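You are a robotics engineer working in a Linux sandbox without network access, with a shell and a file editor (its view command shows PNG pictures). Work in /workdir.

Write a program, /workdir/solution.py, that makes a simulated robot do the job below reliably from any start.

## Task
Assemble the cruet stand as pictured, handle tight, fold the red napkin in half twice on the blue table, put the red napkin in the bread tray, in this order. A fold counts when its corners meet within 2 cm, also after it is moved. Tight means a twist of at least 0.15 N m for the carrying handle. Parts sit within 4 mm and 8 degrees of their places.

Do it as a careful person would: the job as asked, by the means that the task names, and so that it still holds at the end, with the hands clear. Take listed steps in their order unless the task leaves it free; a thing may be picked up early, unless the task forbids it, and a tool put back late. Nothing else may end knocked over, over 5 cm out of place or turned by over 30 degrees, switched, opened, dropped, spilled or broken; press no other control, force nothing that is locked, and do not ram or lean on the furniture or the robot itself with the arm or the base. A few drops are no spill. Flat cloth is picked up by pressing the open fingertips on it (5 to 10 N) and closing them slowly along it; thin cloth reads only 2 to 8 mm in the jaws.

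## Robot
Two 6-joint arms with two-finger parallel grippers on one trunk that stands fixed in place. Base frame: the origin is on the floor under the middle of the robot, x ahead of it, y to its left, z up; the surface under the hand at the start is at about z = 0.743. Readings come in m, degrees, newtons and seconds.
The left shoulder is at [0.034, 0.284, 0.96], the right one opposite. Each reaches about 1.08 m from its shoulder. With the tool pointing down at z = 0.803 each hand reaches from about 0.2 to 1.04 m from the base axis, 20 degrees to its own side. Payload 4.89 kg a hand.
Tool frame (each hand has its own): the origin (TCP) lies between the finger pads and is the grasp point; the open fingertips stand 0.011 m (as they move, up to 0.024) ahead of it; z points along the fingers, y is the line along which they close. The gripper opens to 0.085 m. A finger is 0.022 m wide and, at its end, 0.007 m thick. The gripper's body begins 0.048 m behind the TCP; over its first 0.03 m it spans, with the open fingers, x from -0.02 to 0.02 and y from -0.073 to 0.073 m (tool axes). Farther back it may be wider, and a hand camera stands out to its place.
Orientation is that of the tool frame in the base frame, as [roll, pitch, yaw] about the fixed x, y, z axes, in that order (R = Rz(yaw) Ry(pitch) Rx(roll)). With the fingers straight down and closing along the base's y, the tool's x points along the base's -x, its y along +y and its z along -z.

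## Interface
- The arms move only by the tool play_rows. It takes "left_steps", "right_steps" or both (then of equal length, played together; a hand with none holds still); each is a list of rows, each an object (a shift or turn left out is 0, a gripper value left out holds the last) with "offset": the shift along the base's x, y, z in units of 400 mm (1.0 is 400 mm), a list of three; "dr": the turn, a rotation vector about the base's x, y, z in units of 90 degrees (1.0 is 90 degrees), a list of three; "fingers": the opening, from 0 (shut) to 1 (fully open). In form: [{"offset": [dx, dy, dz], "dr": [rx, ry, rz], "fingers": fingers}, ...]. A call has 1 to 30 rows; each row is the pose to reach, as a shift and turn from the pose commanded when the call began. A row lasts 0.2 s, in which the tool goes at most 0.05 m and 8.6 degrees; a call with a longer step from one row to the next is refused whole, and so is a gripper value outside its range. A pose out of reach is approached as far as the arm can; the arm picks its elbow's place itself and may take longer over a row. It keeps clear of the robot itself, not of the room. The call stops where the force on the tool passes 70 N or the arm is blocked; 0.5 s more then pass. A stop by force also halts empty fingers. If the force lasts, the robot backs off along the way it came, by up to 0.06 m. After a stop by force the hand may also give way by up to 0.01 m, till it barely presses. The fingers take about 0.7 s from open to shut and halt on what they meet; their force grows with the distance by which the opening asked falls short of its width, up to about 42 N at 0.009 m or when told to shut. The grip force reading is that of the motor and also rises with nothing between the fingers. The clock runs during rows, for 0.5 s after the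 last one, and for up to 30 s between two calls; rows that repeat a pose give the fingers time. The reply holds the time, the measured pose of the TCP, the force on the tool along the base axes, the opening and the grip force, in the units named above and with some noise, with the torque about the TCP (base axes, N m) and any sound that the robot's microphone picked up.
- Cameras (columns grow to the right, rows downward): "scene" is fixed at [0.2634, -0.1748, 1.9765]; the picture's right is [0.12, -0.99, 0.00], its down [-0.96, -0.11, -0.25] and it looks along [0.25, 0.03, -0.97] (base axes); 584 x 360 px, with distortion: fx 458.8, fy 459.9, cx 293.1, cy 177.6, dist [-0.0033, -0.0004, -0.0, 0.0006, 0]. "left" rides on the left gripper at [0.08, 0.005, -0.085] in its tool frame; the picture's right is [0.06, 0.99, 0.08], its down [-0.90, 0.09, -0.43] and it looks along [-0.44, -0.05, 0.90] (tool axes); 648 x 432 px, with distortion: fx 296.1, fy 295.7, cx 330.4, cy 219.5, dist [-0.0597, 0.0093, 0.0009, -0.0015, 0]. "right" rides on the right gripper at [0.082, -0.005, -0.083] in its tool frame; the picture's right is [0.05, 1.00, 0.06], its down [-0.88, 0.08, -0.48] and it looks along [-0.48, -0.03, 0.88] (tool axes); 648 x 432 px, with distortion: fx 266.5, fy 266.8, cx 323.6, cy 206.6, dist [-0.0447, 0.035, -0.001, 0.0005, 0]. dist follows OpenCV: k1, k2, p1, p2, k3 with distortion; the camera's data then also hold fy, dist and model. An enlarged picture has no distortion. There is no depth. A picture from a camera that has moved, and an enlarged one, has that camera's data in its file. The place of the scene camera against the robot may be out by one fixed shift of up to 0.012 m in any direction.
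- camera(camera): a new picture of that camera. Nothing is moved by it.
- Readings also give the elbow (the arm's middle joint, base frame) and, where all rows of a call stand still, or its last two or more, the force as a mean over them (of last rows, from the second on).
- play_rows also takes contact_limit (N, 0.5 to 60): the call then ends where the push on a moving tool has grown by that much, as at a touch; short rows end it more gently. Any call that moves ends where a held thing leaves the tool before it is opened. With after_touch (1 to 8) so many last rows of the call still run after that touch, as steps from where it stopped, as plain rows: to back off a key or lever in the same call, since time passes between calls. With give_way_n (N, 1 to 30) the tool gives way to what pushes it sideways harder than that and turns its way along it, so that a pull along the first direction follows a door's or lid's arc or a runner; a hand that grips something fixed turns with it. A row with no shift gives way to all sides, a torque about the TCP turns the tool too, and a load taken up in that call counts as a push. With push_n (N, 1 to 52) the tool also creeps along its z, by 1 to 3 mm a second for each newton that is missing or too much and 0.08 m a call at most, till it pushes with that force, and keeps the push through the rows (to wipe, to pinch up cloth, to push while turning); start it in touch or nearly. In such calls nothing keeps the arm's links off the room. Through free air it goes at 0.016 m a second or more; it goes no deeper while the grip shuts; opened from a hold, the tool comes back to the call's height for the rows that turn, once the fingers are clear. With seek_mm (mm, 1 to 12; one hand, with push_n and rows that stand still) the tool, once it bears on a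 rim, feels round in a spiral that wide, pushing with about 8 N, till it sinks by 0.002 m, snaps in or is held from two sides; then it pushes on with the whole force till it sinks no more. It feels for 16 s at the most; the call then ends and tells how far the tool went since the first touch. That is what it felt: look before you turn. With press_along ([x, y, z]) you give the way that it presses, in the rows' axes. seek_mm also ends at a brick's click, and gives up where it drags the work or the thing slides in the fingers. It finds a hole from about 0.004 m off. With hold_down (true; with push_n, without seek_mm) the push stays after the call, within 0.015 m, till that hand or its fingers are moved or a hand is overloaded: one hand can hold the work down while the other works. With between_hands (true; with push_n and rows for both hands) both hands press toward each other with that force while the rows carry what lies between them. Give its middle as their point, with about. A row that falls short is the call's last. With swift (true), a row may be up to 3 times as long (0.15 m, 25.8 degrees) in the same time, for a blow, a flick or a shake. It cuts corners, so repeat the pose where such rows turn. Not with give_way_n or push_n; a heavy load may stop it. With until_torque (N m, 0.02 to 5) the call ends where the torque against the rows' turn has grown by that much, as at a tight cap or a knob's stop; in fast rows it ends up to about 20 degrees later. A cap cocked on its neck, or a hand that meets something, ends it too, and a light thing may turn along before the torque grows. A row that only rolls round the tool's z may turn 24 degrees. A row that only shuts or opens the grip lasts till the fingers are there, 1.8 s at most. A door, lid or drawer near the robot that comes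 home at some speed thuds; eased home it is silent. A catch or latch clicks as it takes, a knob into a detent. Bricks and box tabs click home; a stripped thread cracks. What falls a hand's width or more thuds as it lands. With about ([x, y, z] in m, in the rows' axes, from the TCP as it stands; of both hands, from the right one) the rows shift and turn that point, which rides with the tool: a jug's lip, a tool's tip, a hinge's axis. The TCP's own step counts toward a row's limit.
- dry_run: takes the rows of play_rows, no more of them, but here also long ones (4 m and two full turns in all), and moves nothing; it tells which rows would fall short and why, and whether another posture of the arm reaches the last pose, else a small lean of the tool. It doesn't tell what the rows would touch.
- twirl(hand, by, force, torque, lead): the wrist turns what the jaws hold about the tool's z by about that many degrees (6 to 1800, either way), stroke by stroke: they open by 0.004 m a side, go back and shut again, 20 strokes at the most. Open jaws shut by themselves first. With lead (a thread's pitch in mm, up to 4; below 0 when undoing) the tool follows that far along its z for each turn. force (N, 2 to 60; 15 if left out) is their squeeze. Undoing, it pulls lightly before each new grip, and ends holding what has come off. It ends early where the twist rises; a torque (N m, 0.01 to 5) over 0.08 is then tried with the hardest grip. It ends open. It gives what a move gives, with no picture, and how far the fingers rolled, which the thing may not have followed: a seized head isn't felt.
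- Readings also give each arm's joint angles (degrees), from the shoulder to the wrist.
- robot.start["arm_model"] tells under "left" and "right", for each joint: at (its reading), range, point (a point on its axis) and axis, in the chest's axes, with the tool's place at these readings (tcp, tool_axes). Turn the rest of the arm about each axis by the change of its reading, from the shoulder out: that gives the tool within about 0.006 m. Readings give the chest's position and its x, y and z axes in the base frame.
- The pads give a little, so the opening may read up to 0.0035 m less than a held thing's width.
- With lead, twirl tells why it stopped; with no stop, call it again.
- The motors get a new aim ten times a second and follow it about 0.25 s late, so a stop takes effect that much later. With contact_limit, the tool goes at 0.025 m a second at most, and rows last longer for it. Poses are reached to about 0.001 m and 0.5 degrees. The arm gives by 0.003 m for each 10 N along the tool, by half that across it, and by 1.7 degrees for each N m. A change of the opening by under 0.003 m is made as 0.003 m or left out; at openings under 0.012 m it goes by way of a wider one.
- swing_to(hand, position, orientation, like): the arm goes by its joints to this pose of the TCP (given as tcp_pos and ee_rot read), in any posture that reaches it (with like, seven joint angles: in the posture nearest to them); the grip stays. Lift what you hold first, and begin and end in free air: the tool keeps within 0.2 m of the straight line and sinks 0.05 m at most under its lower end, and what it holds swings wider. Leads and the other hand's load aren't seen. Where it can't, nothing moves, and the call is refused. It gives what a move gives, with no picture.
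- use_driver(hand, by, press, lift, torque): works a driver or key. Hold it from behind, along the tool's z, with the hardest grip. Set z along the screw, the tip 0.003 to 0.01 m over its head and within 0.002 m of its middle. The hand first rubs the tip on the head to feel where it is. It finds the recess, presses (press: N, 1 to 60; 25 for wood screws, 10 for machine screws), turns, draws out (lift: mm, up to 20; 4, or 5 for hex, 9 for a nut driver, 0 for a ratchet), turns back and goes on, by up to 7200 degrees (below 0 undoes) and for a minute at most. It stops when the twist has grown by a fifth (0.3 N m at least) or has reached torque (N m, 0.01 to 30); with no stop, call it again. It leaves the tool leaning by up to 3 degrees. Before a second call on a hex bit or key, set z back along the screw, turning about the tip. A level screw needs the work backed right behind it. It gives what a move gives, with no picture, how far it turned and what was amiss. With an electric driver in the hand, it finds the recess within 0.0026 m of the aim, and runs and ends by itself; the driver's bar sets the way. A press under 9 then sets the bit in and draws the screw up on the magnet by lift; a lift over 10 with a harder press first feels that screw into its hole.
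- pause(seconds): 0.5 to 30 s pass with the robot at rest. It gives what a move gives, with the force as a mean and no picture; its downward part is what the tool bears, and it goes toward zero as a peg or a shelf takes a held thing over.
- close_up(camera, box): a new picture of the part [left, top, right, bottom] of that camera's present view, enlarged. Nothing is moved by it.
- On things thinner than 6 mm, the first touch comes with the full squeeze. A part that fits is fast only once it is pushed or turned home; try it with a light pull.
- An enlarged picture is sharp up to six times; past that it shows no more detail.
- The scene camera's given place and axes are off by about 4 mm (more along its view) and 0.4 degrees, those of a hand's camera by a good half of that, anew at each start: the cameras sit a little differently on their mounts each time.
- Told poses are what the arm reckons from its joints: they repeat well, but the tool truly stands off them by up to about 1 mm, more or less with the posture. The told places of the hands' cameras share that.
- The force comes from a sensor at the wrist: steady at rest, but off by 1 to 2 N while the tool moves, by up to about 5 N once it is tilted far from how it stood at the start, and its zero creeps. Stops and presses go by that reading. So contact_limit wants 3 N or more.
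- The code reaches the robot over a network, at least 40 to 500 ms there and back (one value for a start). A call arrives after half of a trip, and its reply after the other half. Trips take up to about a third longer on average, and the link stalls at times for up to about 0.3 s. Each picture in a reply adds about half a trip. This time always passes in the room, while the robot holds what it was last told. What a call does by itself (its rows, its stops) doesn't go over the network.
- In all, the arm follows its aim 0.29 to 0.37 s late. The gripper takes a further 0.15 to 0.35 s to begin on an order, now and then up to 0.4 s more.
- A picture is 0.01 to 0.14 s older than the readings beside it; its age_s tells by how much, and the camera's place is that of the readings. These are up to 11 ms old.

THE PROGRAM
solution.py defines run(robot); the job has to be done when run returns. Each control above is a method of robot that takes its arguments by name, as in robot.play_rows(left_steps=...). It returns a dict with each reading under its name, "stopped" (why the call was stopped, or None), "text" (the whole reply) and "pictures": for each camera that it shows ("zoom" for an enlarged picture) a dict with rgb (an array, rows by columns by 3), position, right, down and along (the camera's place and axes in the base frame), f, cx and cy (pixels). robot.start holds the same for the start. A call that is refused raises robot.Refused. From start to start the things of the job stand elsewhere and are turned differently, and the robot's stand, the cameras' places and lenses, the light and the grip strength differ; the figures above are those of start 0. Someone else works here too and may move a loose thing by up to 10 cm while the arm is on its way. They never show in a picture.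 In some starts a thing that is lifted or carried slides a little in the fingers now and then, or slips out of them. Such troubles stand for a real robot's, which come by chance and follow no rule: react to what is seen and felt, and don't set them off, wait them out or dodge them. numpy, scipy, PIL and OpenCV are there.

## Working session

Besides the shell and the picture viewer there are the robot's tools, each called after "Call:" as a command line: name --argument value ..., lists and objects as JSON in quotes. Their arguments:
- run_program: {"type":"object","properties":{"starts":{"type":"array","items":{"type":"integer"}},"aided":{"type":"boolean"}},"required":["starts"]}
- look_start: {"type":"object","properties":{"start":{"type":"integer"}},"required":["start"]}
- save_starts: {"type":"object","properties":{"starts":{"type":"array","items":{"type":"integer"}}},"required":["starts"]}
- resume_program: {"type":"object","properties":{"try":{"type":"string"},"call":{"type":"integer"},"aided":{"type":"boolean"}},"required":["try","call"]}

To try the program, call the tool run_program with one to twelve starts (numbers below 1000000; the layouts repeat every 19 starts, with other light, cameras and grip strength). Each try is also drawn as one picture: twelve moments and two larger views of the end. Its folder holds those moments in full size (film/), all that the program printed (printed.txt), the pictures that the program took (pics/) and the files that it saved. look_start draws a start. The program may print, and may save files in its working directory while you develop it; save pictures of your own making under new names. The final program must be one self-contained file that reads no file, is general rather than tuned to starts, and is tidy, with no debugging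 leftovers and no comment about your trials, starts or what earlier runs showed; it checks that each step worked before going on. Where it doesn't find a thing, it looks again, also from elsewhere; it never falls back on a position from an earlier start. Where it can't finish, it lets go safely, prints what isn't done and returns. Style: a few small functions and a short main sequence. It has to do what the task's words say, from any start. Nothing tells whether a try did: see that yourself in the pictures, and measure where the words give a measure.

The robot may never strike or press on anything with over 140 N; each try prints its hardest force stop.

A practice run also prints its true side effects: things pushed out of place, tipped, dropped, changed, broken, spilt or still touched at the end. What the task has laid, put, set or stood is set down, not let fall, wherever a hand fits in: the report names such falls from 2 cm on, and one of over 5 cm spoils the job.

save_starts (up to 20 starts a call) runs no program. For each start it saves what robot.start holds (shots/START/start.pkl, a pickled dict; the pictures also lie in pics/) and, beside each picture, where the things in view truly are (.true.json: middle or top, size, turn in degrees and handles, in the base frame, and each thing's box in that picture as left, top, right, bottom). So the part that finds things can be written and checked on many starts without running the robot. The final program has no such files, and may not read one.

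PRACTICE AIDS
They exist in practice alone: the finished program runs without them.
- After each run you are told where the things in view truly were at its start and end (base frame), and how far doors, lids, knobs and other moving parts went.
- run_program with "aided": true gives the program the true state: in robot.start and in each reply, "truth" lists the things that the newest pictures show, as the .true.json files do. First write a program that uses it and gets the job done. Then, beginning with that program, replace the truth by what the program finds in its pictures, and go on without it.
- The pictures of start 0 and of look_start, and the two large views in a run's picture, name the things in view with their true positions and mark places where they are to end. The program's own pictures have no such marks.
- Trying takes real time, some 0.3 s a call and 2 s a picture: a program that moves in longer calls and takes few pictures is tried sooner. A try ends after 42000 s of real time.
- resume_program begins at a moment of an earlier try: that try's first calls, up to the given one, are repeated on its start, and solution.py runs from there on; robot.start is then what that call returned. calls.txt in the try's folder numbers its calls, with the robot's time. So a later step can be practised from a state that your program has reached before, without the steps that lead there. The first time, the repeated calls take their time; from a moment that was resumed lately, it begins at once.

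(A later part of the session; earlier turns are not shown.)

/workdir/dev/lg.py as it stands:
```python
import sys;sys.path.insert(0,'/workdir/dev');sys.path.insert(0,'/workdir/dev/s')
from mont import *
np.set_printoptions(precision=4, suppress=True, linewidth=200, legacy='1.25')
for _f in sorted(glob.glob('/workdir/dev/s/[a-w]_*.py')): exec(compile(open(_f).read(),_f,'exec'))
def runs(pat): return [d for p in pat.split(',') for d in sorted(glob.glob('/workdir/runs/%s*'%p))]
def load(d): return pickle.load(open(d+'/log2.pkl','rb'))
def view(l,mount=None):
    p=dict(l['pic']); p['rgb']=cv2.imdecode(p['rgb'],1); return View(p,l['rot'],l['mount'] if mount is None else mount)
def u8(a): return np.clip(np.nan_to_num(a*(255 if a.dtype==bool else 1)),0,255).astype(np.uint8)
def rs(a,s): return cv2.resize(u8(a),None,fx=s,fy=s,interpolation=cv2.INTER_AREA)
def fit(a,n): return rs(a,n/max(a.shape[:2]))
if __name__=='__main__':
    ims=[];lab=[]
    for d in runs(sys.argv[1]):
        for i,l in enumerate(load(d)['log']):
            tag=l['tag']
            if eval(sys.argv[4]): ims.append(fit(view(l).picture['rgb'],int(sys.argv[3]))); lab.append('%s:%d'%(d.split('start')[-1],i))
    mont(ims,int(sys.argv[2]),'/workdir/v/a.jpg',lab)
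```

View /workdir/v/a.jpg

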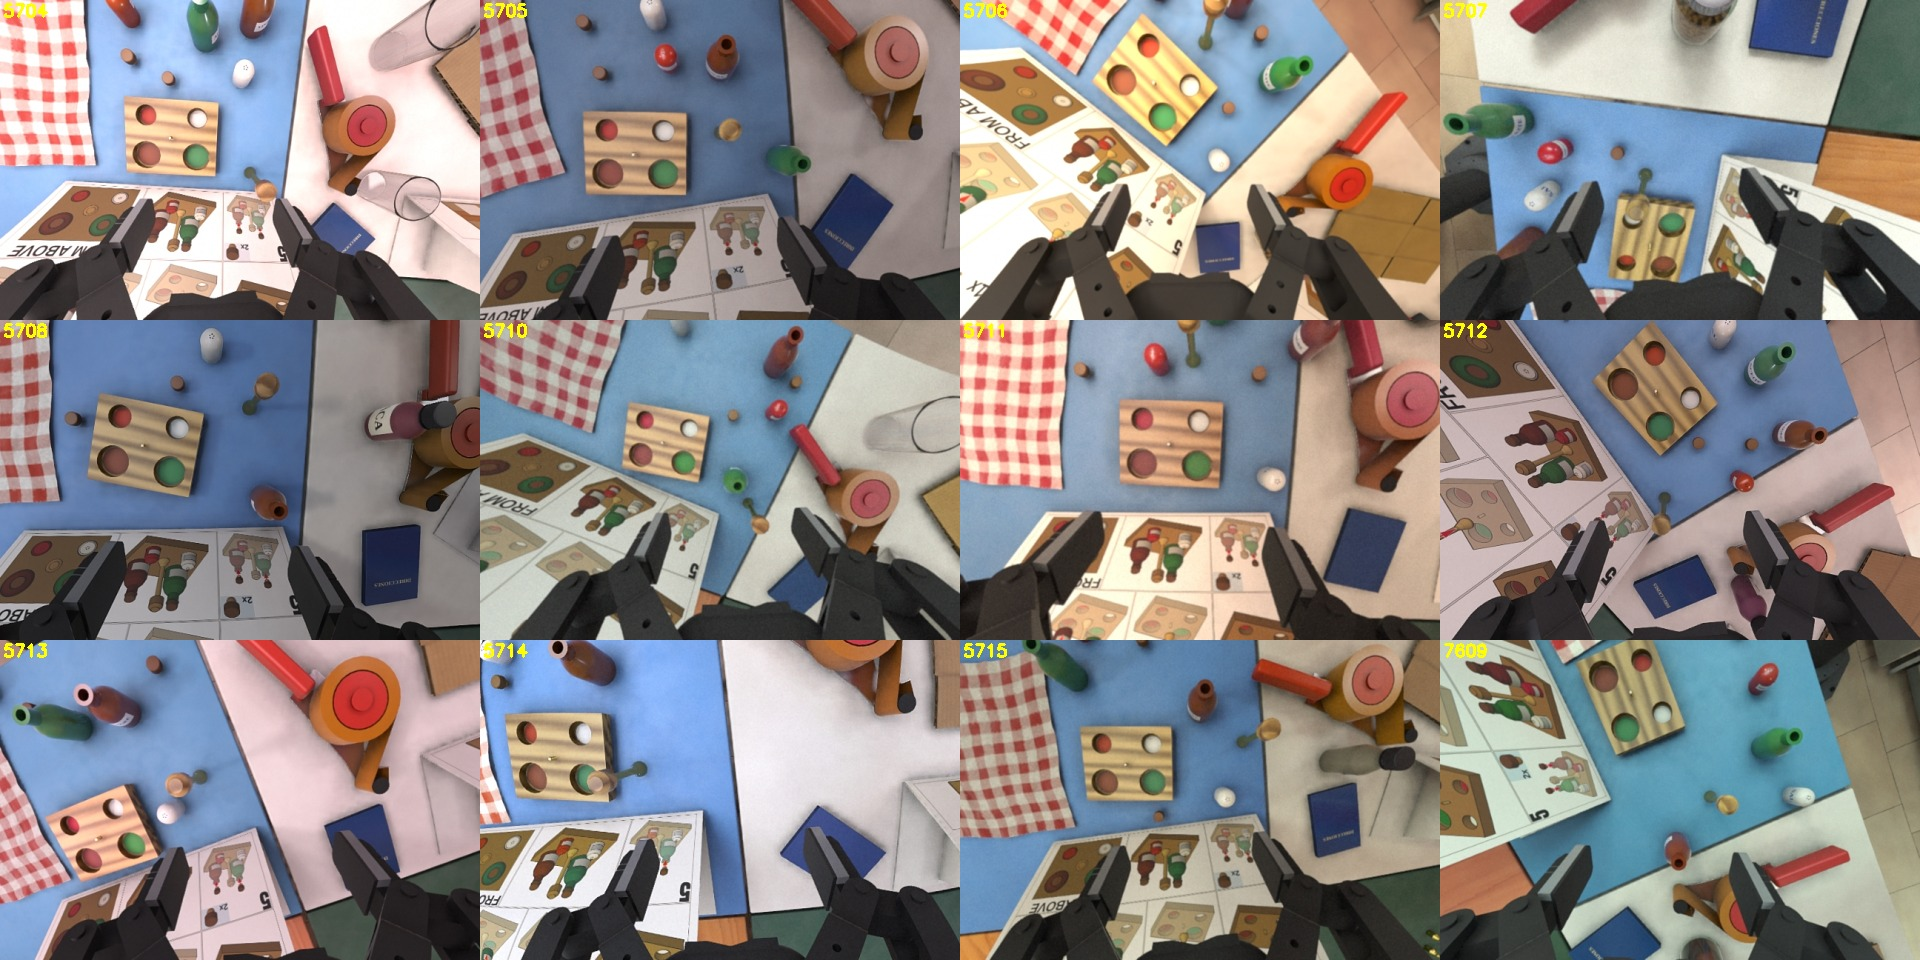

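View /workdir/v/b.jpg

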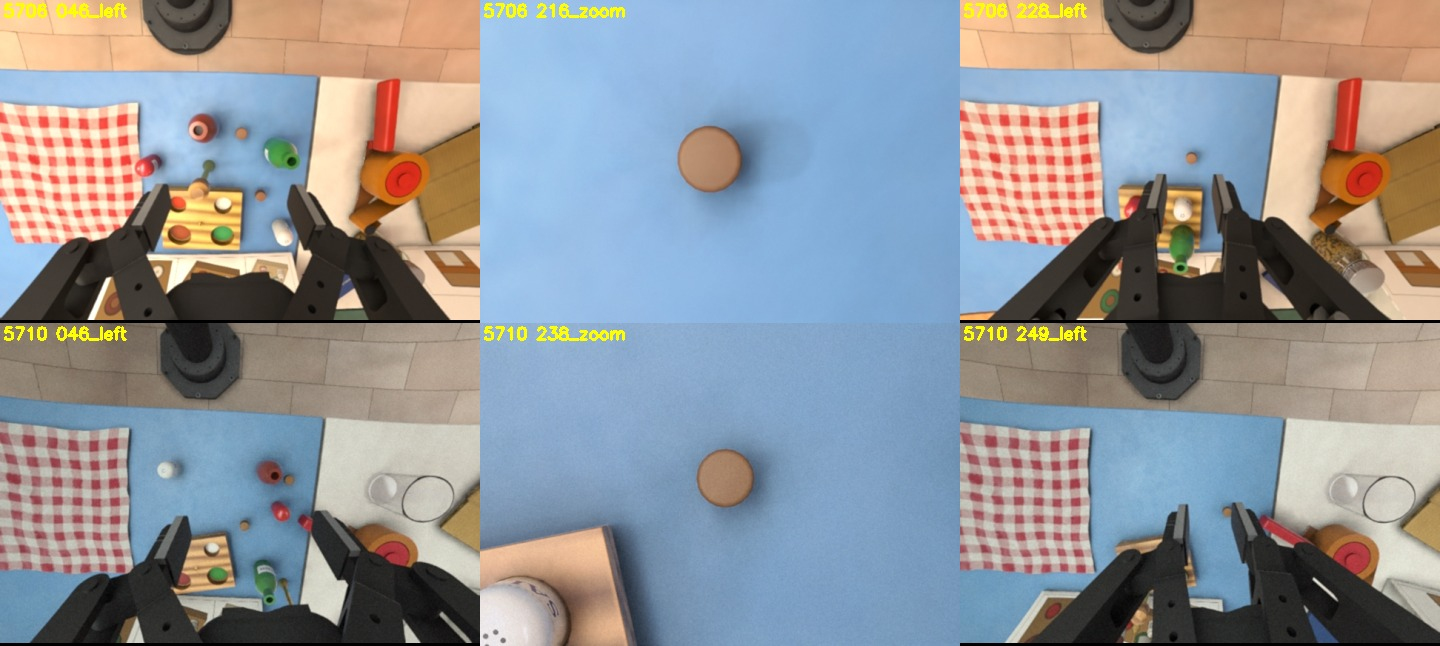

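Call:
run_program --starts '[5716,5717,5718,7600,7601,7602,7603,7607,7611,7614]'

```text
start 5716: the program ran to its end; ended at 585 s after 278 calls; force stops 0; side effects: none; picture: runs/072_start5716/film.png
truly, at the start (base frame, m): cruet stand middle [0.73, 0.119, 0.759], turned -86.0 degrees; oil cruet middle [0.466, 0.137, 0.788], turned 18.0 degrees; vinegar cruet middle [0.664, 0.331, 0.788], turned 19.0 degrees; salt pot middle [0.612, 0.182, 0.766], turned 172.0 degrees; paprika pot middle [0.615, 0.245, 0.766], turned -148.0 degrees; cork stopper middle [0.608, 0.084, 0.752], turned -63.0 degrees; cork stopper middle [0.607, 0.358, 0.752], turned 164.0 degrees; carrying handle middle [0.681, 0.254, 0.803], turned -78.0 degrees; red napkin middle [0.658, -0.156, 0.741], its own corners [[0.5, 0.02, 0.741], [0.484, -0.303, 0.741], [0.806, -0.325, 0.741], [0.822, -0.002, 0.741]], 100% lying open; blue table top [0.74, -0.119, 0.74], turned -94.0 degrees; bread tray inside top [0.618, -0.486, 0.746], turned -86.0 degrees; red tape gun middle [0.693, 0.593, 0.769], turned -5.0 degrees; bread tray middle [0.618, -0.486, 0.754], turned -86.0 degrees
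truly, at the end (base frame, m): cruet stand middle [0.73, 0.119, 0.759], turned -85.0 degrees; oil cruet middle [0.759, 0.164, 0.799], turned 17.0 degrees; vinegar cruet middle [0.766, 0.079, 0.799], turned 20.0 degrees; salt pot middle [0.69, 0.159, 0.778], turned 171.0 degrees; paprika pot middle [0.698, 0.073, 0.778], turned -148.0 degrees; cork stopper middle [0.766, 0.079, 0.847], turned -63.0 degrees; cork stopper middle [0.759, 0.164, 0.847], turned 164.0 degrees; carrying handle middle [0.73, 0.119, 0.829], turned 65.0 degrees; red napkin middle [0.612, -0.486, 0.752], its own corners [[0.686, -0.412, 0.75], [0.683, -0.411, 0.749], [0.688, -0.409, 0.747], [0.689, -0.414, 0.746]], 28% lying open; blue table top [0.74, -0.119, 0.74], turned -94.0 degrees; bread tray inside top [0.618, -0.486, 0.746], turned -86.0 degrees; bread tray middle [0.618, -0.486, 0.754], turned -86.0 degrees; red tape gun middle [0.693, 0.593, 0.769], turned -5.0 degrees

start 5717: the program ran to its end; ended at 740 s after 331 calls; force stops 0; side effects: none; picture: runs/072_start5717/film.png
truly, at the start (base frame, m): cruet stand middle [0.787, 0.253, 0.756], turned -45.0 degrees; oil cruet middle [0.874, 0.432, 0.785], turned 78.0 degrees; vinegar cruet middle [0.572, 0.368, 0.785], turned -47.0 degrees; salt pot middle [0.598, 0.198, 0.764], turned -124.0 degrees; paprika pot middle [0.667, 0.437, 0.764], turned 159.0 degrees; cork stopper middle [0.596, 0.269, 0.749], turned 175.0 degrees; cork stopper middle [0.542, 0.229, 0.749], turned -105.0 degrees; carrying handle middle [0.794, 0.402, 0.8], turned -55.0 degrees; red napkin middle [0.724, -0.051, 0.738], its own corners [[0.573, 0.132, 0.738], [0.544, -0.19, 0.738], [0.865, -0.226, 0.738], [0.894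, 0.096, 0.738]], 100% lying open; blue table top [0.806, -0.015, 0.738], turned -91.0 degrees; bread tray inside top [0.724, -0.34, 0.743], turned -94.0 degrees; tumbler middle [0.622, 0.66, 0.784], turned 26.0 degrees; red tape gun middle [0.75, 0.701, 0.767], turned -42.0 degrees; bread tray middle [0.724, -0.34, 0.75], turned -94.0 degrees
truly, at the end (base frame, m): cruet stand middle [0.787, 0.252, 0.756], turned -43.0 degrees; oil cruet middle [0.776, 0.304, 0.796], turned 78.0 degrees; vinegar cruet middle [0.84, 0.246, 0.796], turned -47.0 degrees; salt pot middle [0.73, 0.255, 0.775], turned -124.0 degrees; paprika pot middle [0.793, 0.196, 0.775], turned 158.0 degrees; cork stopper middle [0.776, 0.304, 0.844], turned 175.0 degrees; cork stopper middle [0.84, 0.246, 0.844], turned 9.0 degrees; carrying handle middle [0.787, 0.252, 0.826], turned 113.0 degrees; red napkin middle [0.72, -0.34, 0.748], its own corners [[0.803, -0.277, 0.746], [0.8, -0.274, 0.746], [0.805, -0.272, 0.744], [0.804, -0.277, 0.743]], 27% lying open; blue table top [0.806, -0.015, 0.738], turned -91.0 degrees; bread tray inside top [0.724, -0.34, 0.743], turned -94.0 degrees; tumbler middle [0.622, 0.66, 0.784], turned 26.0 degrees; bread tray middle [0.724, -0.34, 0.75], turned -94.0 degrees
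Trying again: the cork slipped out of the fingers

start 5718: the program ran to its end; ended at 608 s after 286 calls; force stops 0; side effects: none; picture: runs/072_start5718/film.png
truly, at the start (base frame, m): cruet stand middle [0.811, 0.261, 0.753], turned 86.0 degrees; oil cruet middle [0.925, 0.454, 0.78], turned 138.0 degrees; vinegar cruet middle [0.784, 0.437, 0.78], turned -35.0 degrees; salt pot middle [0.624, 0.268, 0.76], turned -4.0 degrees; paprika pot middle [0.706, 0.268, 0.76], turned 50.0 degrees; cork stopper middle [0.693, 0.35, 0.746], turned -9.0 degrees; cork stopper middle [0.614, 0.385, 0.746], turned 142.0 degrees; carrying handle middle [0.801, 0.39, 0.795], turned -80.0 degrees; red napkin middle [0.792, -0.049, 0.736], its own corners [[0.637, 0.129, 0.736], [0.617, -0.193, 0.736], [0.938, -0.22, 0.736], [0.958, 0.103, 0.736]], 100% lying open; blue table top [0.878, -0.014, 0.736], turned -91.0 degrees; bread tray inside top [0.799, -0.356, 0.74], turned -115.0 degrees; bread tray middle [0.799, -0.356, 0.747], turned -115.0 degrees; syrup bottle middle [0.633, 0.662, 0.801], turned 96.0 degrees
truly, at the end (base frame, m): cruet stand middle [0.81, 0.261, 0.753], turned 94.0 degrees; oil cruet middle [0.782, 0.218, 0.792], turned 138.0 degrees; vinegar cruet middle [0.779, 0.3, 0.792], turned -35.0 degrees; salt pot middle [0.848, 0.221, 0.772], turned -3.0 degrees; paprika pot middle [0.841, 0.304, 0.772], turned -59.0 degrees; cork stopper middle [0.779, 0.3, 0.837], turned -9.0 degrees; cork stopper middle [0.782, 0.218, 0.837], turned 141.0 degrees; carrying handle middle [0.81, 0.261, 0.82], turned -17.0 degrees; red napkin middle [0.8, -0.352, 0.744], its own corners [[0.895, -0.324, 0.743], [0.895, -0.325,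 0.743], [0.896, -0.325, 0.742], [0.902, -0.329, 0.741]], 27% lying open; blue table top [0.878, -0.014, 0.736], turned -91.0 degrees; bread tray inside top [0.799, -0.356, 0.74], turned -115.0 degrees; syrup bottle middle [0.633, 0.662, 0.801], turned 96.0 degrees
truly, parts that move: brown carton right wall turns from 90 (shut) to 0 (open) degrees: 2 at the start, 2 to 2 on the way, 2 at the end; brown carton right bottom flap turns from 90 (shut) to 0 (open) degrees: -0 at the start, -0 to -0 on the way, -0 at the end; brown carton back wall turns from 90 (shut) to 0 (open) degrees: 178 at the start, 178 to 178 on the way, 178 at the end; brown carton back top flap turns from 90 (shut) to 0 (open) degrees: 0 at the start, 0 to 0 on the way, 0 at the end

start 7600: the program ran to its end; ended at 597 s after 281 calls; force stops 0; side effects: none; picture: runs/072_start7600/film.png
truly, at the start (base frame, m): cruet stand middle [0.725, 0.13, 0.761], turned -89.0 degrees; oil cruet middle [0.518, 0.238, 0.79], turned -88.0 degrees; vinegar cruet middle [0.522, 0.064, 0.79], turned -60.0 degrees; salt pot middle [0.473, 0.335, 0.769], turned -161.0 degrees; paprika pot middle [0.745, 0.257, 0.769], turned -8.0 degrees; cork stopper middle [0.603, 0.098, 0.754], turned -31.0 degrees; cork stopper middle [0.55, 0.143, 0.754], turned 101.0 degrees; carrying handle middle [0.686, 0.255, 0.805], turned -67.0 degrees; red napkin middle [0.599, -0.171, 0.743], its own corners [[0.443, 0.006, 0.744], [0.425, -0.316, 0.744], [0.747, -0.342, 0.744], [0.765, -0.019, 0.744]], 100% lying open; blue table top [0.711, -0.152, 0.743], turned -93.0 degrees; bread tray inside top [0.647, -0.499, 0.748], turned -109.0 degrees; bread tray middle [0.647, -0.499, 0.756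], turned -109.0 degrees; red tape gun middle [0.634, 0.469, 0.772], turned 8.0 degrees; cruet leaflet middle [0.928, 0.116, 0.874], turned -93.0 degrees
truly, at the end (base frame, m): cruet stand middle [0.726, 0.13, 0.761], turned -89.0 degrees; oil cruet middle [0.755, 0.174, 0.801], turned -84.0 degrees; vinegar cruet middle [0.758, 0.089, 0.801], turned -59.0 degrees; salt pot middle [0.689, 0.173, 0.78], turned -161.0 degrees; paprika pot middle [0.691, 0.087, 0.78], turned 22.0 degrees; cork stopper middle [0.755, 0.174, 0.849], turned -30.0 degrees; cork stopper middle [0.758, 0.089, 0.849], turned 101.0 degrees; carrying handle middle [0.726, 0.13, 0.831], turned 41.0 degrees; red napkin middle [0.645, -0.5, 0.753], its own corners [[0.74, -0.451, 0.751], [0.737, -0.451, 0.75], [0.742, -0.451, 0.749], [0.742, -0.457, 0.749]], 27% lying open; blue table top [0.711, -0.152, 0.743], turned -93.0 degrees; bread tray inside top [0.647, -0.499, 0.748], turned -109.0 degrees; red tape gun middle [0.634, 0.469, 0.772], turned 8.0 degrees; bread tray middle [0.647, -0.499, 0.756], turned -109.0 degrees; tumbler middle [0.793, 0.557, 0.789], turned -8.0 degrees
truly, parts that move: brown carton right bottom flap turns from 90 (shut) to 0 (open) degrees: -0 at the start, -0 to -0 on the way, -0 at the end; brown carton back bottom flap turns from 90 (shut) to 0 (open) degrees: 0 at the start, 0 to 0 on the way, 0 at the end; brown carton right wall turns from 90 (shut) to 0 (open) degrees: 2 at the start, 2 to 2 on the way, 2 at the end

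start 7601: the program ran to its end; ended at 599 s after 281 calls; force stops 0; side effects: none; picture: runs/072_start7601/film.png
truly, at the start (base frame, m): cruet stand middle [0.857, 0.208, 0.753], turned -96.0 degrees; oil cruet middle [0.894, 0.345, 0.782], turned 122.0 degrees; vinegar cruet middle [0.723, 0.259, 0.782], turned 52.0 degrees; salt pot middle [0.661, 0.138, 0.761], turned 50.0 degrees; paprika pot middle [0.645, 0.358, 0.761], turned -146.0 degrees; cork stopper middle [0.733, 0.132, 0.746], turned 115.0 degrees; cork stopper middle [0.585, 0.222, 0.746], turned -66.0 degrees; carrying handle middle [0.817, 0.378, 0.798], turned -111.0 degrees; red napkin middle [0.766, -0.105, 0.735], its own corners [[0.603, 0.066, 0.735], [0.597, -0.256, 0.735], [0.92, -0.269, 0.735], [0.926, 0.054, 0.735]], 100% lying open; blue table top [0.85, -0.074, 0.735], turned -92.0 degrees; bread tray inside top [0.709, -0.395, 0.74], turned -107.0 degrees; red tape gun middle [0.727, 0.619, 0.764], turned 23.0 degrees; tumbler middle [0.885, 0.543, 0.781], turned -119.0 degrees; bread tray middle [0.709, -0.395, 0.747], turned -107.0 degrees
truly, at the end (base frame, m): cruet stand middle [0.857, 0.208, 0.753], turned -95.0 degrees; oil cruet middle [0.892, 0.248, 0.794], turned 124.0 degrees; vinegar cruet middle [0.885, 0.161, 0.794], turned 51.0 degrees; salt pot middle [0.824, 0.255, 0.773], turned 50.0 degrees; paprika pot middle [0.816, 0.169, 0.773], turned -146.0 degrees; cork stopper middle [0.892, 0.248, 0.841], turned 116.0 degrees; cork stopper middle [0.885, 0.161, 0.841], turned -66.0 degrees; carrying handle middle [0.857, 0.208, 0.823], turned -57.0 degrees; red napkin middle [0.703, -0.4, 0.742], its own corners [[0.793, -0.352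, 0.743], [0.793, -0.35, 0.742], [0.794, -0.348, 0.741], [0.798, -0.356, 0.74]], 27% lying open; blue table top [0.85, -0.074, 0.735], turned -92.0 degrees; bread tray inside top [0.709, -0.395, 0.74], turned -107.0 degrees; bread tray middle [0.709, -0.395, 0.747], turned -107.0 degrees; red tape gun middle [0.727, 0.619, 0.764], turned 23.0 degrees
truly, parts that move: brown carton right top flap turns from 90 (shut) to 0 (open) degrees: -0 at the start, -0 to -0 on the way, -0 at the end

start 7602: the program ran to its end; ended at 633 s after 327 calls; force stops 0; side effects: none; picture: runs/072_start7602/film.png
truly, at the start (base frame, m): cruet stand middle [0.687, 0.37, 0.769], turned -83.0 degrees; oil cruet middle [0.705, 0.521, 0.798], turned 128.0 degrees; vinegar cruet middle [0.489, 0.511, 0.798], turned 34.0 degrees; salt pot middle [0.565, 0.427, 0.776], turned -132.0 degrees; paprika pot middle [0.548, 0.283, 0.776], turned 109.0 degrees; cork stopper middle [0.488, 0.265, 0.761], turned 48.0 degrees; cork stopper middle [0.562, 0.523, 0.761], turned 104.0 degrees; carrying handle middle [0.631, 0.531, 0.814], turned -127.0 degrees; red napkin middle [0.599, 0.044, 0.75], its own corners [[0.414, 0.19, 0.75], [0.454, -0.131, 0.75], [0.775, -0.097, 0.75], [0.735, 0.224, 0.75]], 100% lying open; blue table top [0.686, 0.081, 0.749], turned -87.0 degrees; bread tray inside top [0.629, -0.26, 0.754], turned -73.0 degrees; cruet leaflet middle [0.873, 0.37, 0.881], turned -87.0 degrees; bread tray middle [0.629, -0.26, 0.762], turned -73.0 degrees; red tape gun middle [0.525, 0.778, 0.778], turned -19.0 degrees
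truly, at the end (base frame, m): cruet stand middle [0.687, 0.37, 0.769], turned -83.0 degrees; oil cruet middle [0.714, 0.419, 0.81], turned 128.0 degrees; vinegar cruet middle [0.724, 0.329, 0.81], turned 154.0 degrees; salt pot middle [0.644, 0.409, 0.789], turned -134.0 degrees; paprika pot middle [0.656, 0.321, 0.789], turned 109.0 degrees; cork stopper middle [0.724, 0.329, 0.86], turned 48.0 degrees; carrying handle middle [0.687, 0.37, 0.841], turned -31.0 degrees; red napkin middle [0.625, -0.264, 0.759], its own corners [[0.674, -0.17, 0.758], [0.67, -0.17, 0.757], [0.676, -0.168, 0.755], [0.679, -0.172, 0.755]], 28% lying open; blue table top [0.686, 0.081, 0.749], turned -87.0 degrees; bread tray inside top [0.629, -0.26, 0.754], turned -73.0 degrees; bread tray middle [0.629, -0.26, 0.762], turned -73.0 degrees; red tape gun middle [0.525, 0.778, 0.778], turned -19.0 degrees
Trying again: the vinegar cruet slipped out of the fingers

start 7603: the program ran to its end; ended at 655 s after 285 calls; force stops 0; side effects: none; picture: runs/072_start7603/film.png
truly, at the start (base frame, m): cruet stand middle [0.766, 0.242, 0.765], turned -93.0 degrees; oil cruet middle [0.637, 0.208, 0.795], turned -175.0 degrees; vinegar cruet middle [0.552, 0.315, 0.795], turned -93.0 degrees; salt pot middle [0.508, 0.183, 0.773], turned -155.0 degrees; paprika pot middle [0.619, 0.441, 0.773], turned -171.0 degrees; cork stopper middle [0.474, 0.315, 0.758], turned 163.0 degrees; cork stopper middle [0.543, 0.399, 0.758], turned 164.0 degrees; carrying handle middle [0.72, 0.397, 0.811], turned -141.0 degrees; red napkin middle [0.681, -0.067, 0.747], its own corners [[0.509, 0.095, 0.747], [0.521, -0.228, 0.747], [0.844, -0.222, 0.747], [0.832, 0.101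, 0.747]], 100% lying open; blue table top [0.76, -0.032, 0.746], turned -89.0 degrees; bread tray inside top [0.745, -0.386, 0.751], turned -66.0 degrees; craft bottle middle [0.514, 0.587, 0.802], turned 176.0 degrees; bread tray middle [0.745, -0.386, 0.758], turned -66.0 degrees; red tape gun middle [0.602, 0.654, 0.775], turned -26.0 degrees; cruet leaflet middle [0.957, 0.239, 0.883], turned -89.0 degrees; tumbler middle [0.768, 0.667, 0.792], turned -23.0 degrees
truly, at the end (base frame, m): cruet stand middle [0.76, 0.243, 0.765], turned -98.0 degrees; oil cruet middle [0.799, 0.282, 0.807], turned -179.0 degrees; vinegar cruet middle [0.785, 0.195, 0.807], turned -96.0 degrees; salt pot middle [0.729, 0.294, 0.785], turned -155.0 degrees; paprika pot middle [0.715, 0.205, 0.785], turned -171.0 degrees; cork stopper middle [0.799, 0.282, 0.856], turned 163.0 degrees; cork stopper middle [0.785, 0.195, 0.856], turned 163.0 degrees; carrying handle middle [0.76, 0.243, 0.837], turned 60.0 degrees; red napkin middle [0.741, -0.389, 0.754], its own corners [[0.779, -0.289, 0.754], [0.777, -0.292, 0.753], [0.782, -0.29, 0.752], [0.786, -0.295, 0.752]], 27% lying open; blue table top [0.76, -0.032, 0.746], turned -89.0 degrees; bread tray inside top [0.745, -0.386, 0.751], turned -66.0 degrees; craft bottle middle [0.514, 0.587, 0.802], turned 176.0 degrees; red tape gun middle [0.602, 0.654, 0.775], turned -26.0 degrees; bread tray middle [0.745, -0.386, 0.758], turned -66.0 degrees
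truly, parts that move: brown carton right bottom flap turns from 90 (shut) to 0 (open) degrees: -0 at the start, -0 to -0 on the way, -0 at the end

start 7607: the program ran to its end; ended at 567 s after 274 calls; force stops 0; side effects: none; picture: runs/072_start7607/film.png
truly, at the start (base frame, m): cruet stand middle [0.879, 0.213, 0.77], turned -95.0 degrees; oil cruet middle [0.639, 0.426, 0.802], turned 56.0 degrees; vinegar cruet middle [0.648, 0.195, 0.802], turned -62.0 degrees; salt pot middle [0.686, 0.3, 0.779], turned 144.0 degrees; paprika pot middle [0.71, 0.382, 0.779], turned 122.0 degrees; cork stopper middle [0.809, 0.386, 0.762], turned -115.0 degrees; cork stopper middle [0.77, 0.244, 0.762], turned 107.0 degrees; carrying handle middle [0.859, 0.344, 0.819], turned -97.0 degrees; red napkin middle [0.798, -0.083, 0.75], its own corners [[0.628, 0.081, 0.75], [0.635, -0.242, 0.75], [0.959, -0.241, 0.75], [0.951, 0.082, 0.75]], 100% lying open; blue table top [0.879, -0.045, 0.75], turned -91.0 degrees
truly, at the end (base frame, m): cruet stand middle [0.879, 0.213, 0.77], turned -94.0 degrees; oil cruet middle [0.916, 0.258, 0.815], turned 57.0 degrees; vinegar cruet middle [0.91, 0.162, 0.815], turned -62.0 degrees; salt pot middle [0.842, 0.263, 0.792], turned 144.0 degrees; paprika pot middle [0.836, 0.168, 0.792], turned 121.0 degrees; cork stopper middle [0.91, 0.162, 0.867], turned -115.0 degrees; cork stopper middle [0.916, 0.258, 0.867], turned 107.0 degrees; carrying handle middle [0.879, 0.213, 0.847], turned 63.0 degrees; red napkin middle [0.842, -0.406, 0.759], its own corners [[0.894, -0.312, 0.758], [0.892, -0.313, 0.757], [0.897, -0.311, 0.756], [0.899, -0.317, 0.755]], 27% lying open; blue table top [0.879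, -0.045, 0.75], turned -91.0 degrees; bread tray inside top [0.845, -0.403, 0.755], turned -75.0 degrees
truly, parts that move: brown carton right top flap turns from 90 (shut) to 0 (open) degrees: -0 at the start, -0 to -0 on the way, -0 at the end

start 7611: the program ran to its end; ended at 816 s after 335 calls; force stops 0; side effects: none; picture: runs/072_start7611/film.png
truly, at the start (base frame, m): cruet stand middle [0.721, 0.424, 0.764], turned -88.0 degrees; oil cruet middle [0.508, 0.482, 0.793], turned 85.0 degrees; vinegar cruet middle [0.551, 0.619, 0.793], turned 11.0 degrees; salt pot middle [0.761, 0.587, 0.772], turned -62.0 degrees; paprika pot middle [0.598, 0.398, 0.772], turned -116.0 degrees; cork stopper middle [0.604, 0.552, 0.757], turned 59.0 degrees; cork stopper middle [0.615, 0.276, 0.757], turned 59.0 degrees; carrying handle middle [0.585, 0.449, 0.809], turned -111.0 degrees; red napkin middle [0.649, 0.08, 0.746], its own corners [[0.489, 0.254, 0.746], [0.478, -0.069, 0.746], [0.8, -0.087, 0.746], [0.812, 0.236, 0.746]], 100% lying open; blue table top [0.751, 0.111, 0.745], turned -87.0 degrees; bread tray inside top [0.729, -0.218, 0.751], turned -92.0 degrees; bread tray middle [0.729, -0.218, 0.758], turned -92.0 degrees; fig jar middle [0.464, 0.801, 0.81], turned -114.0 degrees; red tape gun middle [0.601, 0.738, 0.774], turned 24.0 degrees
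truly, at the end (base frame, m): cruet stand middle [0.721, 0.425, 0.764], turned -79.0 degrees; oil cruet middle [0.744, 0.474, 0.805], turned -63.0 degrees; vinegar cruet middle [0.76, 0.389, 0.805], turned 10.0 degrees; salt pot middle [0.677, 0.461, 0.784], turned -63.0 degrees; paprika pot middle [0.694, 0.375, 0.784], turned -116.0 degrees; cork stopper middle [0.744, 0.474, 0.853], turned 58.0 degrees; cork stopper middle [0.76, 0.389, 0.853], turned 58.0 degrees; carrying handle middle [0.721, 0.425, 0.835], turned -123.0 degrees; red napkin middle [0.729, -0.221, 0.755], its own corners [[0.796, -0.151, 0.754], [0.8, -0.153, 0.753], [0.801, -0.15, 0.752], [0.802, -0.151, 0.751]], 26% lying open; blue table top [0.751, 0.111, 0.745], turned -87.0 degrees; bread tray inside top [0.729, -0.218, 0.751], turned -92.0 degrees; red tape gun middle [0.601, 0.738, 0.774], turned 24.0 degrees
Trying again: the oil cruet slipped out of the fingers

start 7614: the program ran to its end; ended at 751 s after 349 calls; force stops 0; side effects: none; picture: runs/072_start7614/film.png
truly, at the start (base frame, m): cruet stand middle [0.693, 0.246, 0.749], turned -97.0 degrees; oil cruet middle [0.452, 0.228, 0.777], turned -63.0 degrees; vinegar cruet middle [0.575, 0.329, 0.777], turned -81.0 degrees; salt pot middle [0.526, 0.174, 0.756], turned -92.0 degrees; paprika pot middle [0.471, 0.374, 0.756], turned 50.0 degrees; cork stopper middle [0.569, 0.167, 0.742], turned -152.0 degrees; cork stopper middle [0.446, 0.427, 0.742], turned 109.0 degrees; carrying handle middle [0.722, 0.362, 0.793], turned -68.0 degrees; red napkin middle [0.633, -0.048, 0.731], its own corners [[0.47, 0.123, 0.731], [0.465, -0.2, 0.731], [0.788, -0.212, 0.731], [0.793, 0.111,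 0.731]], 100% lying open; blue table top [0.713, -0.01, 0.731], turned -88.0 degrees; bread tray inside top [0.696, -0.346, 0.735], turned -82.0 degrees; red tape gun middle [0.546, 0.634, 0.76], turned 59.0 degrees; bread tray middle [0.696, -0.346, 0.743], turned -82.0 degrees
truly, at the end (base frame, m): cruet stand middle [0.726, 0.389, 0.749], turned -85.0 degrees; oil cruet middle [0.754, 0.435, 0.789], turned -64.0 degrees; vinegar cruet middle [0.762, 0.349, 0.789], turned -82.0 degrees; salt pot middle [0.687, 0.428, 0.768], turned -92.0 degrees; paprika pot middle [0.696, 0.343, 0.768], turned 50.0 degrees; cork stopper middle [0.754, 0.435, 0.836], turned -153.0 degrees; cork stopper middle [0.762, 0.349, 0.836], turned 109.0 degrees; carrying handle middle [0.726, 0.389, 0.818], turned 145.0 degrees; red napkin middle [0.692, -0.347, 0.74], its own corners [[0.754, -0.262, 0.739], [0.751, -0.261, 0.738], [0.757, -0.261, 0.737], [0.758, -0.264, 0.736]], 27% lying open; blue table top [0.713, -0.01, 0.731], turned -88.0 degrees; bread tray inside top [0.696, -0.346, 0.735], turned -82.0 degrees; red tape gun middle [0.546, 0.634, 0.76], turned 59.0 degrees; bread tray middle [0.696, -0.346, 0.743], turned -82.0 degrees
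Trying again: the handle does not go home
```

View /workdir/runs/072_start7602/film.png

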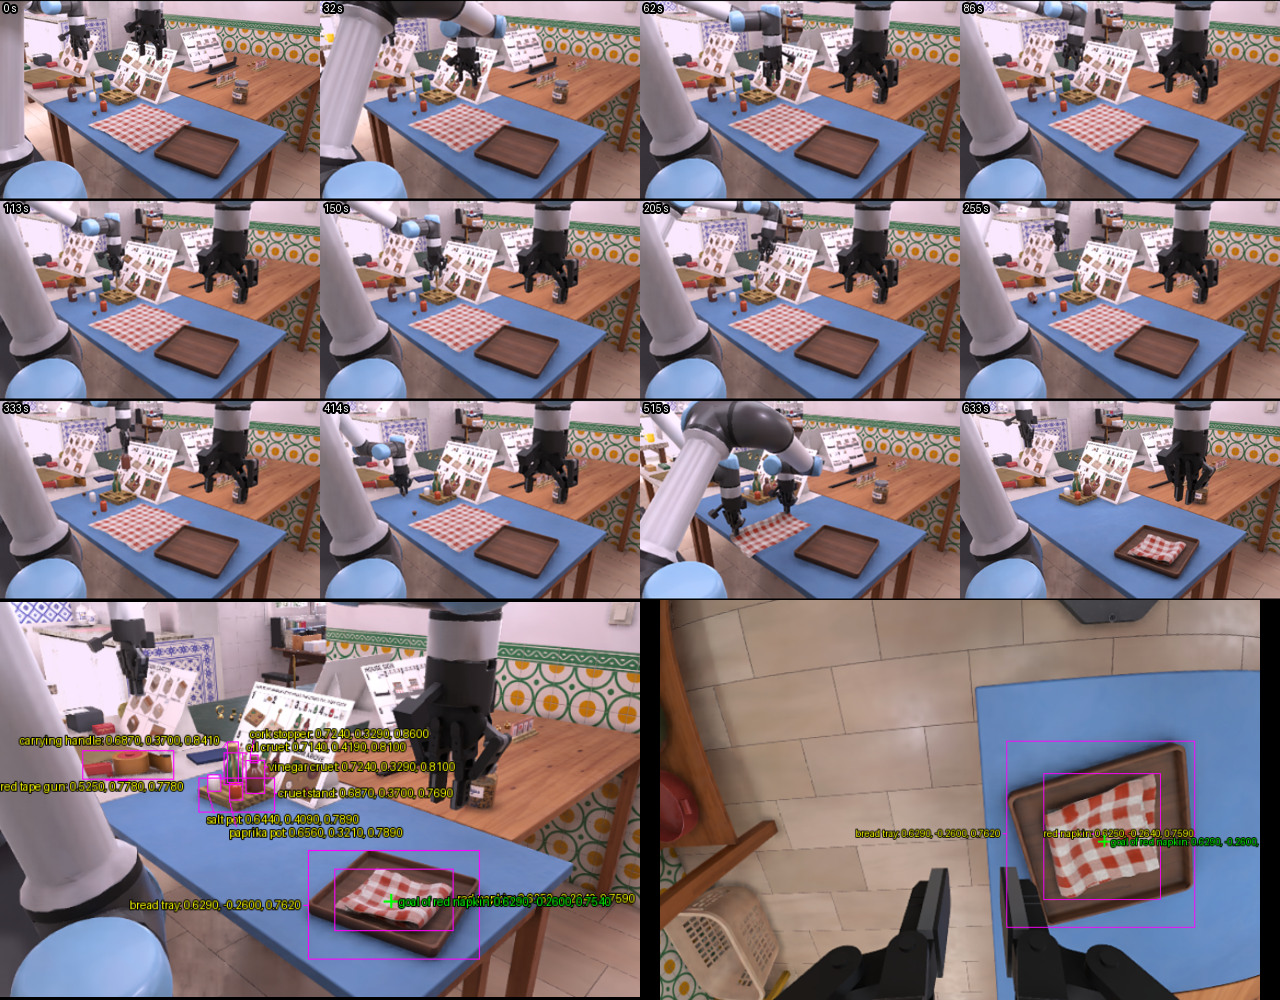

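View /workdir/runs/072_start7614/film.png

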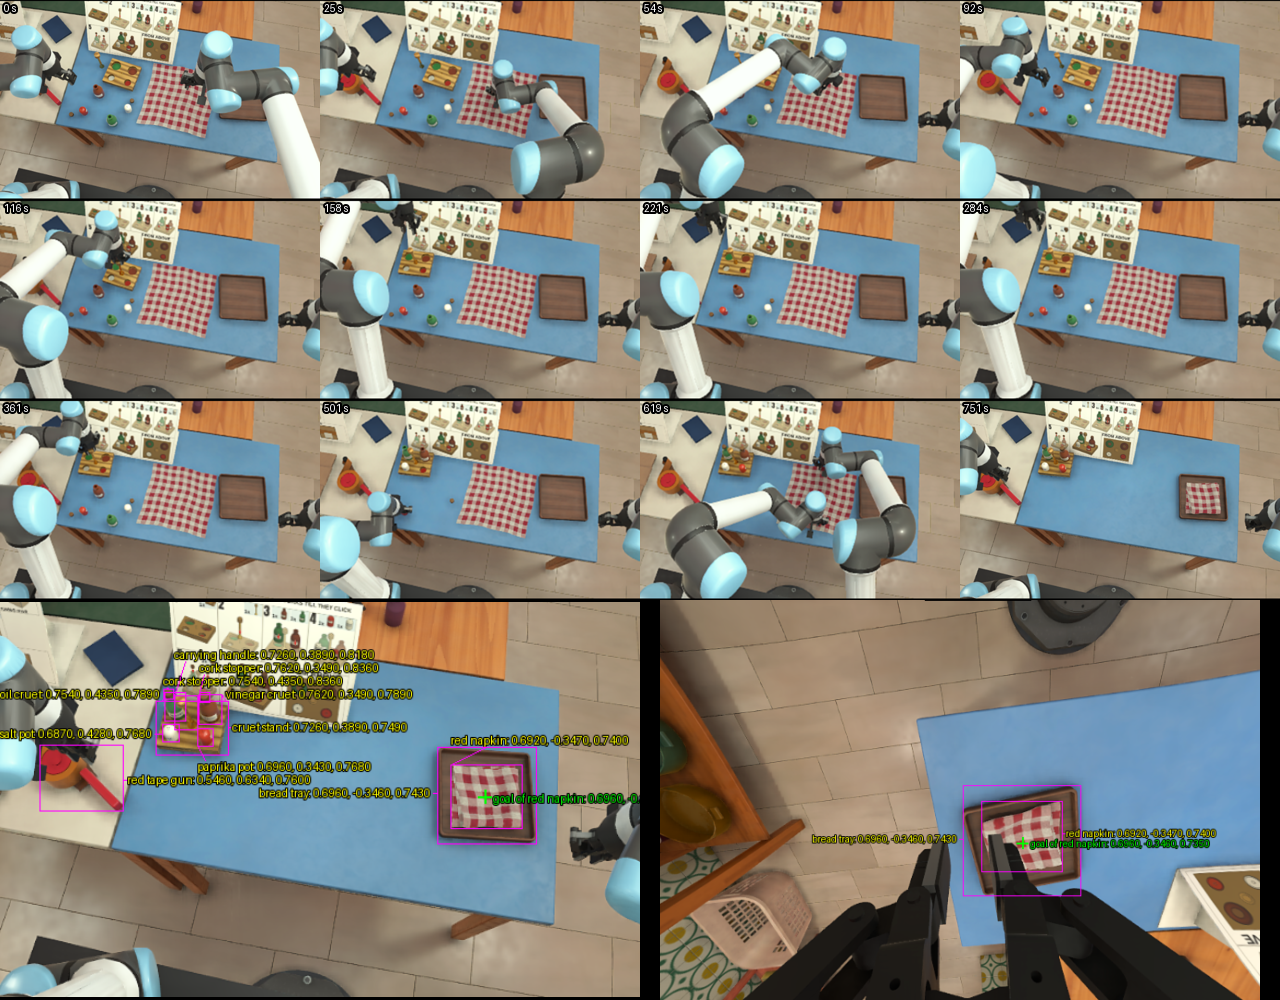

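```bash
cd /workdir; sed -n 75,215p runs/072_start7614/calls.txt | awk '{printf "%s:%s:%s ", $1,$2,substr($4,1,4)}'; echo; cat dev/s/z_spy.py | head -60; cat dev/tr.py
```

```text
75:137.6:play 76:139.1:play 77:140.1:play 78:141.8:play 79:143.2:play 80:144.1:play 81:146.5:play 82:146.6:came 83:148.3:play 84:148.4:came 85:150.1:play 86:150.2:came 87:152.1:play 88:152.2:came 89:153.7:play 90:153.8:came 91:155.5:play 92:155.6:came 93:158.1:play 94:158.1:clos 95:159.8:play 96:159.9:clos 97:162.1:play 98:162.1:clos 99:164.3:play 100:164.4:clos 101:166.9:play 102:167.0:clos 103:168.7:play 104:168.8:clos 105:171.9:play 106:172.2:clos 107:175.1:play 108:175.2:clos 109:175.6:clos 110:192.2:play 111:192.3:clos 112:192.8:clos 113:206.2:play 114:206.2:clos 115:206.6:clos 116:221.5:play 117:221.5:clos 118:222.0:clos 119:236.9:play 120:237.0:clos 121:237.4:clos 122:252.9:play 123:252.9:clos 124:253.4:clos 125:268.7:play 126:268.8:clos 127:269.2:clos 128:284.1:play 129:284.2:clos 130:284.6:clos 131:299.4:play 132:299.5:clos 133:301.5:play 134:302.4:play 135:305.1:play 136:307.7:play 137:309.0:play 138:309.9:play 139:311.4:play 140:312.9:play 141:315.2:play 142:318.8:play 143:321.0:play 144:327.6:play 145:328.6:play 146:331.7:play 147:333.4:play 148:340.1:play 149:341.8:play 150:348.4:play 151:349.3:play 152:352.4:play 153:354.0:play 154:360.7:play 155:362.6:play 156:369.3:play 157:370.2:play 158:373.1:play 159:374.7:play 160:379.1:play 161:380.4:play 162:385.7:play 163:387.4:play 164:388.6:play 165:390.3:play 166:391.7:play 167:392.6:play 168:397.7:play 169:397.8:clos 170:398.7:play 171:398.8:clos 172:401.1:play 173:401.2:clos 174:403.4:play 175:404.4:play 176:407.1:play 177:409.0:play 178:414.1:play 179:415.4:play 180:416.9:play 181:418.2:play 182:424.7:play 183:427.0:play 184:429.1:play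 185:430.4:play 186:431.5:play 187:433.4:play 188:433.5:clos 189:434.6:play 190:434.7:clos 191:436.6:play 192:436.7:clos 193:438.6:play 194:439.7:play 195:442.4:play 196:444.6:play 197:448.4:play 198:449.7:play 199:451.1:play 200:452.8:play 201:455.1:play 202:457.4:play 203:458.7:play 204:459.8:play 205:461.4:play 206:461.5:clos 207:462.6:play 208:462.7:clos 209:465.1:play 210:465.1:clos 211:467.6:play 212:468.9:play 213:471.5:play 214:474.0:play 215:477.9:play 


# ---- development only
import pickle, sys, traceback
np.set_printoptions(precision=4, suppress=True, linewidth=200, legacy='1.25')
LOG = []; TR = {}; TRACE = []
_call = Rig.call; _look = Rig.look
def _who():
    f = sys._getframe(2); n = []
    while f and f.f_code.co_name not in ("run", "<module>"): n.append(f.f_code.co_name); f = f.f_back
    return "/".join(x for x in n[::-1] if not x.startswith(("<", "_")) and x not in ("go", "move", "look", "call", "shift"))
def _note(r):
    new = {}
    for t in r.get("truth") or []: new.setdefault(t["name"], []).append({k: v for k, v in t.items() if k != "box"})
    TR.update(new)
def _c(self, name, **k):
    r = _call(self, name, **k); _note(r)
    extra = [l[:300] for l in r["text"].split("\n") if l and not l.startswith(("left_", "right_", "chest", "t:", "left joints", "right joints", "picture"))]
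    TRACE.append(dict(name=name, who=_who(), opts={a: b for a, b in k.items() if not a.endswith("_steps")}, hands=[a[:-6] for a in k if a.endswith("_steps")], extra=extra, truth=dict(TR), state={a: b for a, b in self.state.items() if a not in ("pictures", "truth", "text", "arm_model")}))
    return r
def _l(self, hand, *a, **k):
    v = _look(self, hand, *a, **k); p = dict(v.picture); p["rgb"] = cv2.imencode(".png", p["rgb"])[1]
    LOG.append(dict(tag=getattr(self, "tag", "") or _who(), cam=hand, pic=p, rot=v.rot, pos=self.pose(hand).pos, mount=self.mount[hand].copy(), truth=dict(TR), call=len(TRACE), args=a))
    return v
Rig.call = _c; Rig.look = _l
_run = run
def run(robot):
    _note(robot.start)
    try: _run(robot)
    except Exception as e: print(traceback.format_exc()); _print("CRASH", repr(e)[:150])
    finally: pickle.dump(dict(log=LOG, trace=TRACE), open("log2.pkl", "wb"))

_OUT = open("out.txt", "w"); _print = print
def print(*a):
    _print("[%d]" % len(TRACE), *a, file=_OUT, flush=True)
    if str(a[0]).startswith(("trouble", "Not done", "RESULT", "Trying")): _print(*a)

def show(tag, frame, rig):
    if "red napkin" not in TR: return
    C = np.array(TR["red napkin"][0]["own_corners"]); mm = lambda x: str(np.round(x * 1000).astype(int).tolist()).replace(" ", "")
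    if tag == "flat":
        t = TR["blue table"][0]; yaw = wrap(t["yaw"] + 90, 180)
        print("true edge", mm(frame.local(np.array(t["top"]) - (t["size"][1] / 2 + 0.009) * towards(yaw))), yaw - frame.yaw, C.tolist())
    print(tag, mm(frame.local(C)), "max", mm(np.linalg.norm(C[:, None] - C, axis=2).max()), *([] if "RES" in tag else ["tip", mm(frame.local(rig.tips("right")))]))
    if SNAP and tag not in ("flat",): snap(rig, tag)

SNAP = False
def snap(rig, tag, hands=()):
    if not hasattr(rig, "scene"): rig.scene = View(rig.call("camera", camera="scene")["pictures"]["scene"], np.eye(3), np.zeros(6))
    v = rig.scene; c = np.array(TR["red napkin"][0]["centre"]); u, w = v.pixels(c + 0.17 * np.r_[v.axes, -v.axes]); H, W = v.picture["rgb"].shape[:2]
    box = np.clip([u.min(), w.min(), u.max(), w.max()], 0, [W, H] * 2).astype(int).tolist()
    p = dict(rig.call("close_up", camera="scene", box=box)["pictures"]["zoom"]); p["rgb"] = cv2.imencode(".png", p["rgb"])[1]
    LOG.append(dict(tag="snap " + tag, cam="scene", pic=p, rot=np.eye(3), mount=np.zeros(6), truth=dict(TR), call=len(TRACE)))
    rig.tag = "snap " + tag
    for h in hands: rig.look(h)
    rig.tag = ""
from lg import *
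d=runs(sys.argv[1])[0]; T=load(d)['trace']; names=sys.argv[4].split(',') if len(sys.argv)>4 else []
for i in range(int(sys.argv[2]),min(len(T),int(sys.argv[3]))+1):
    t=T[i-1]; s=t['state']
    if t['name'] in ('camera','close_up') and not names: continue
    o=[]
    for h in t['hands']: o+=[h[0],s[h+'_tcp_pos'],np.round(s[h+'_contact_force']).astype(int),s[h+'_gripper_width']]
    print(i,s['t'],t['who'].split('/')[-1],*o,(s['stopped'] or '')[:70],[e[:110] for e in t['extra'] if not e.startswith('stopped')] if t['hands'] else '',*[(x['centre'],x['tilt']) for n in names for k in t['truth'] if n in k for x in t['truth'][k]])
```

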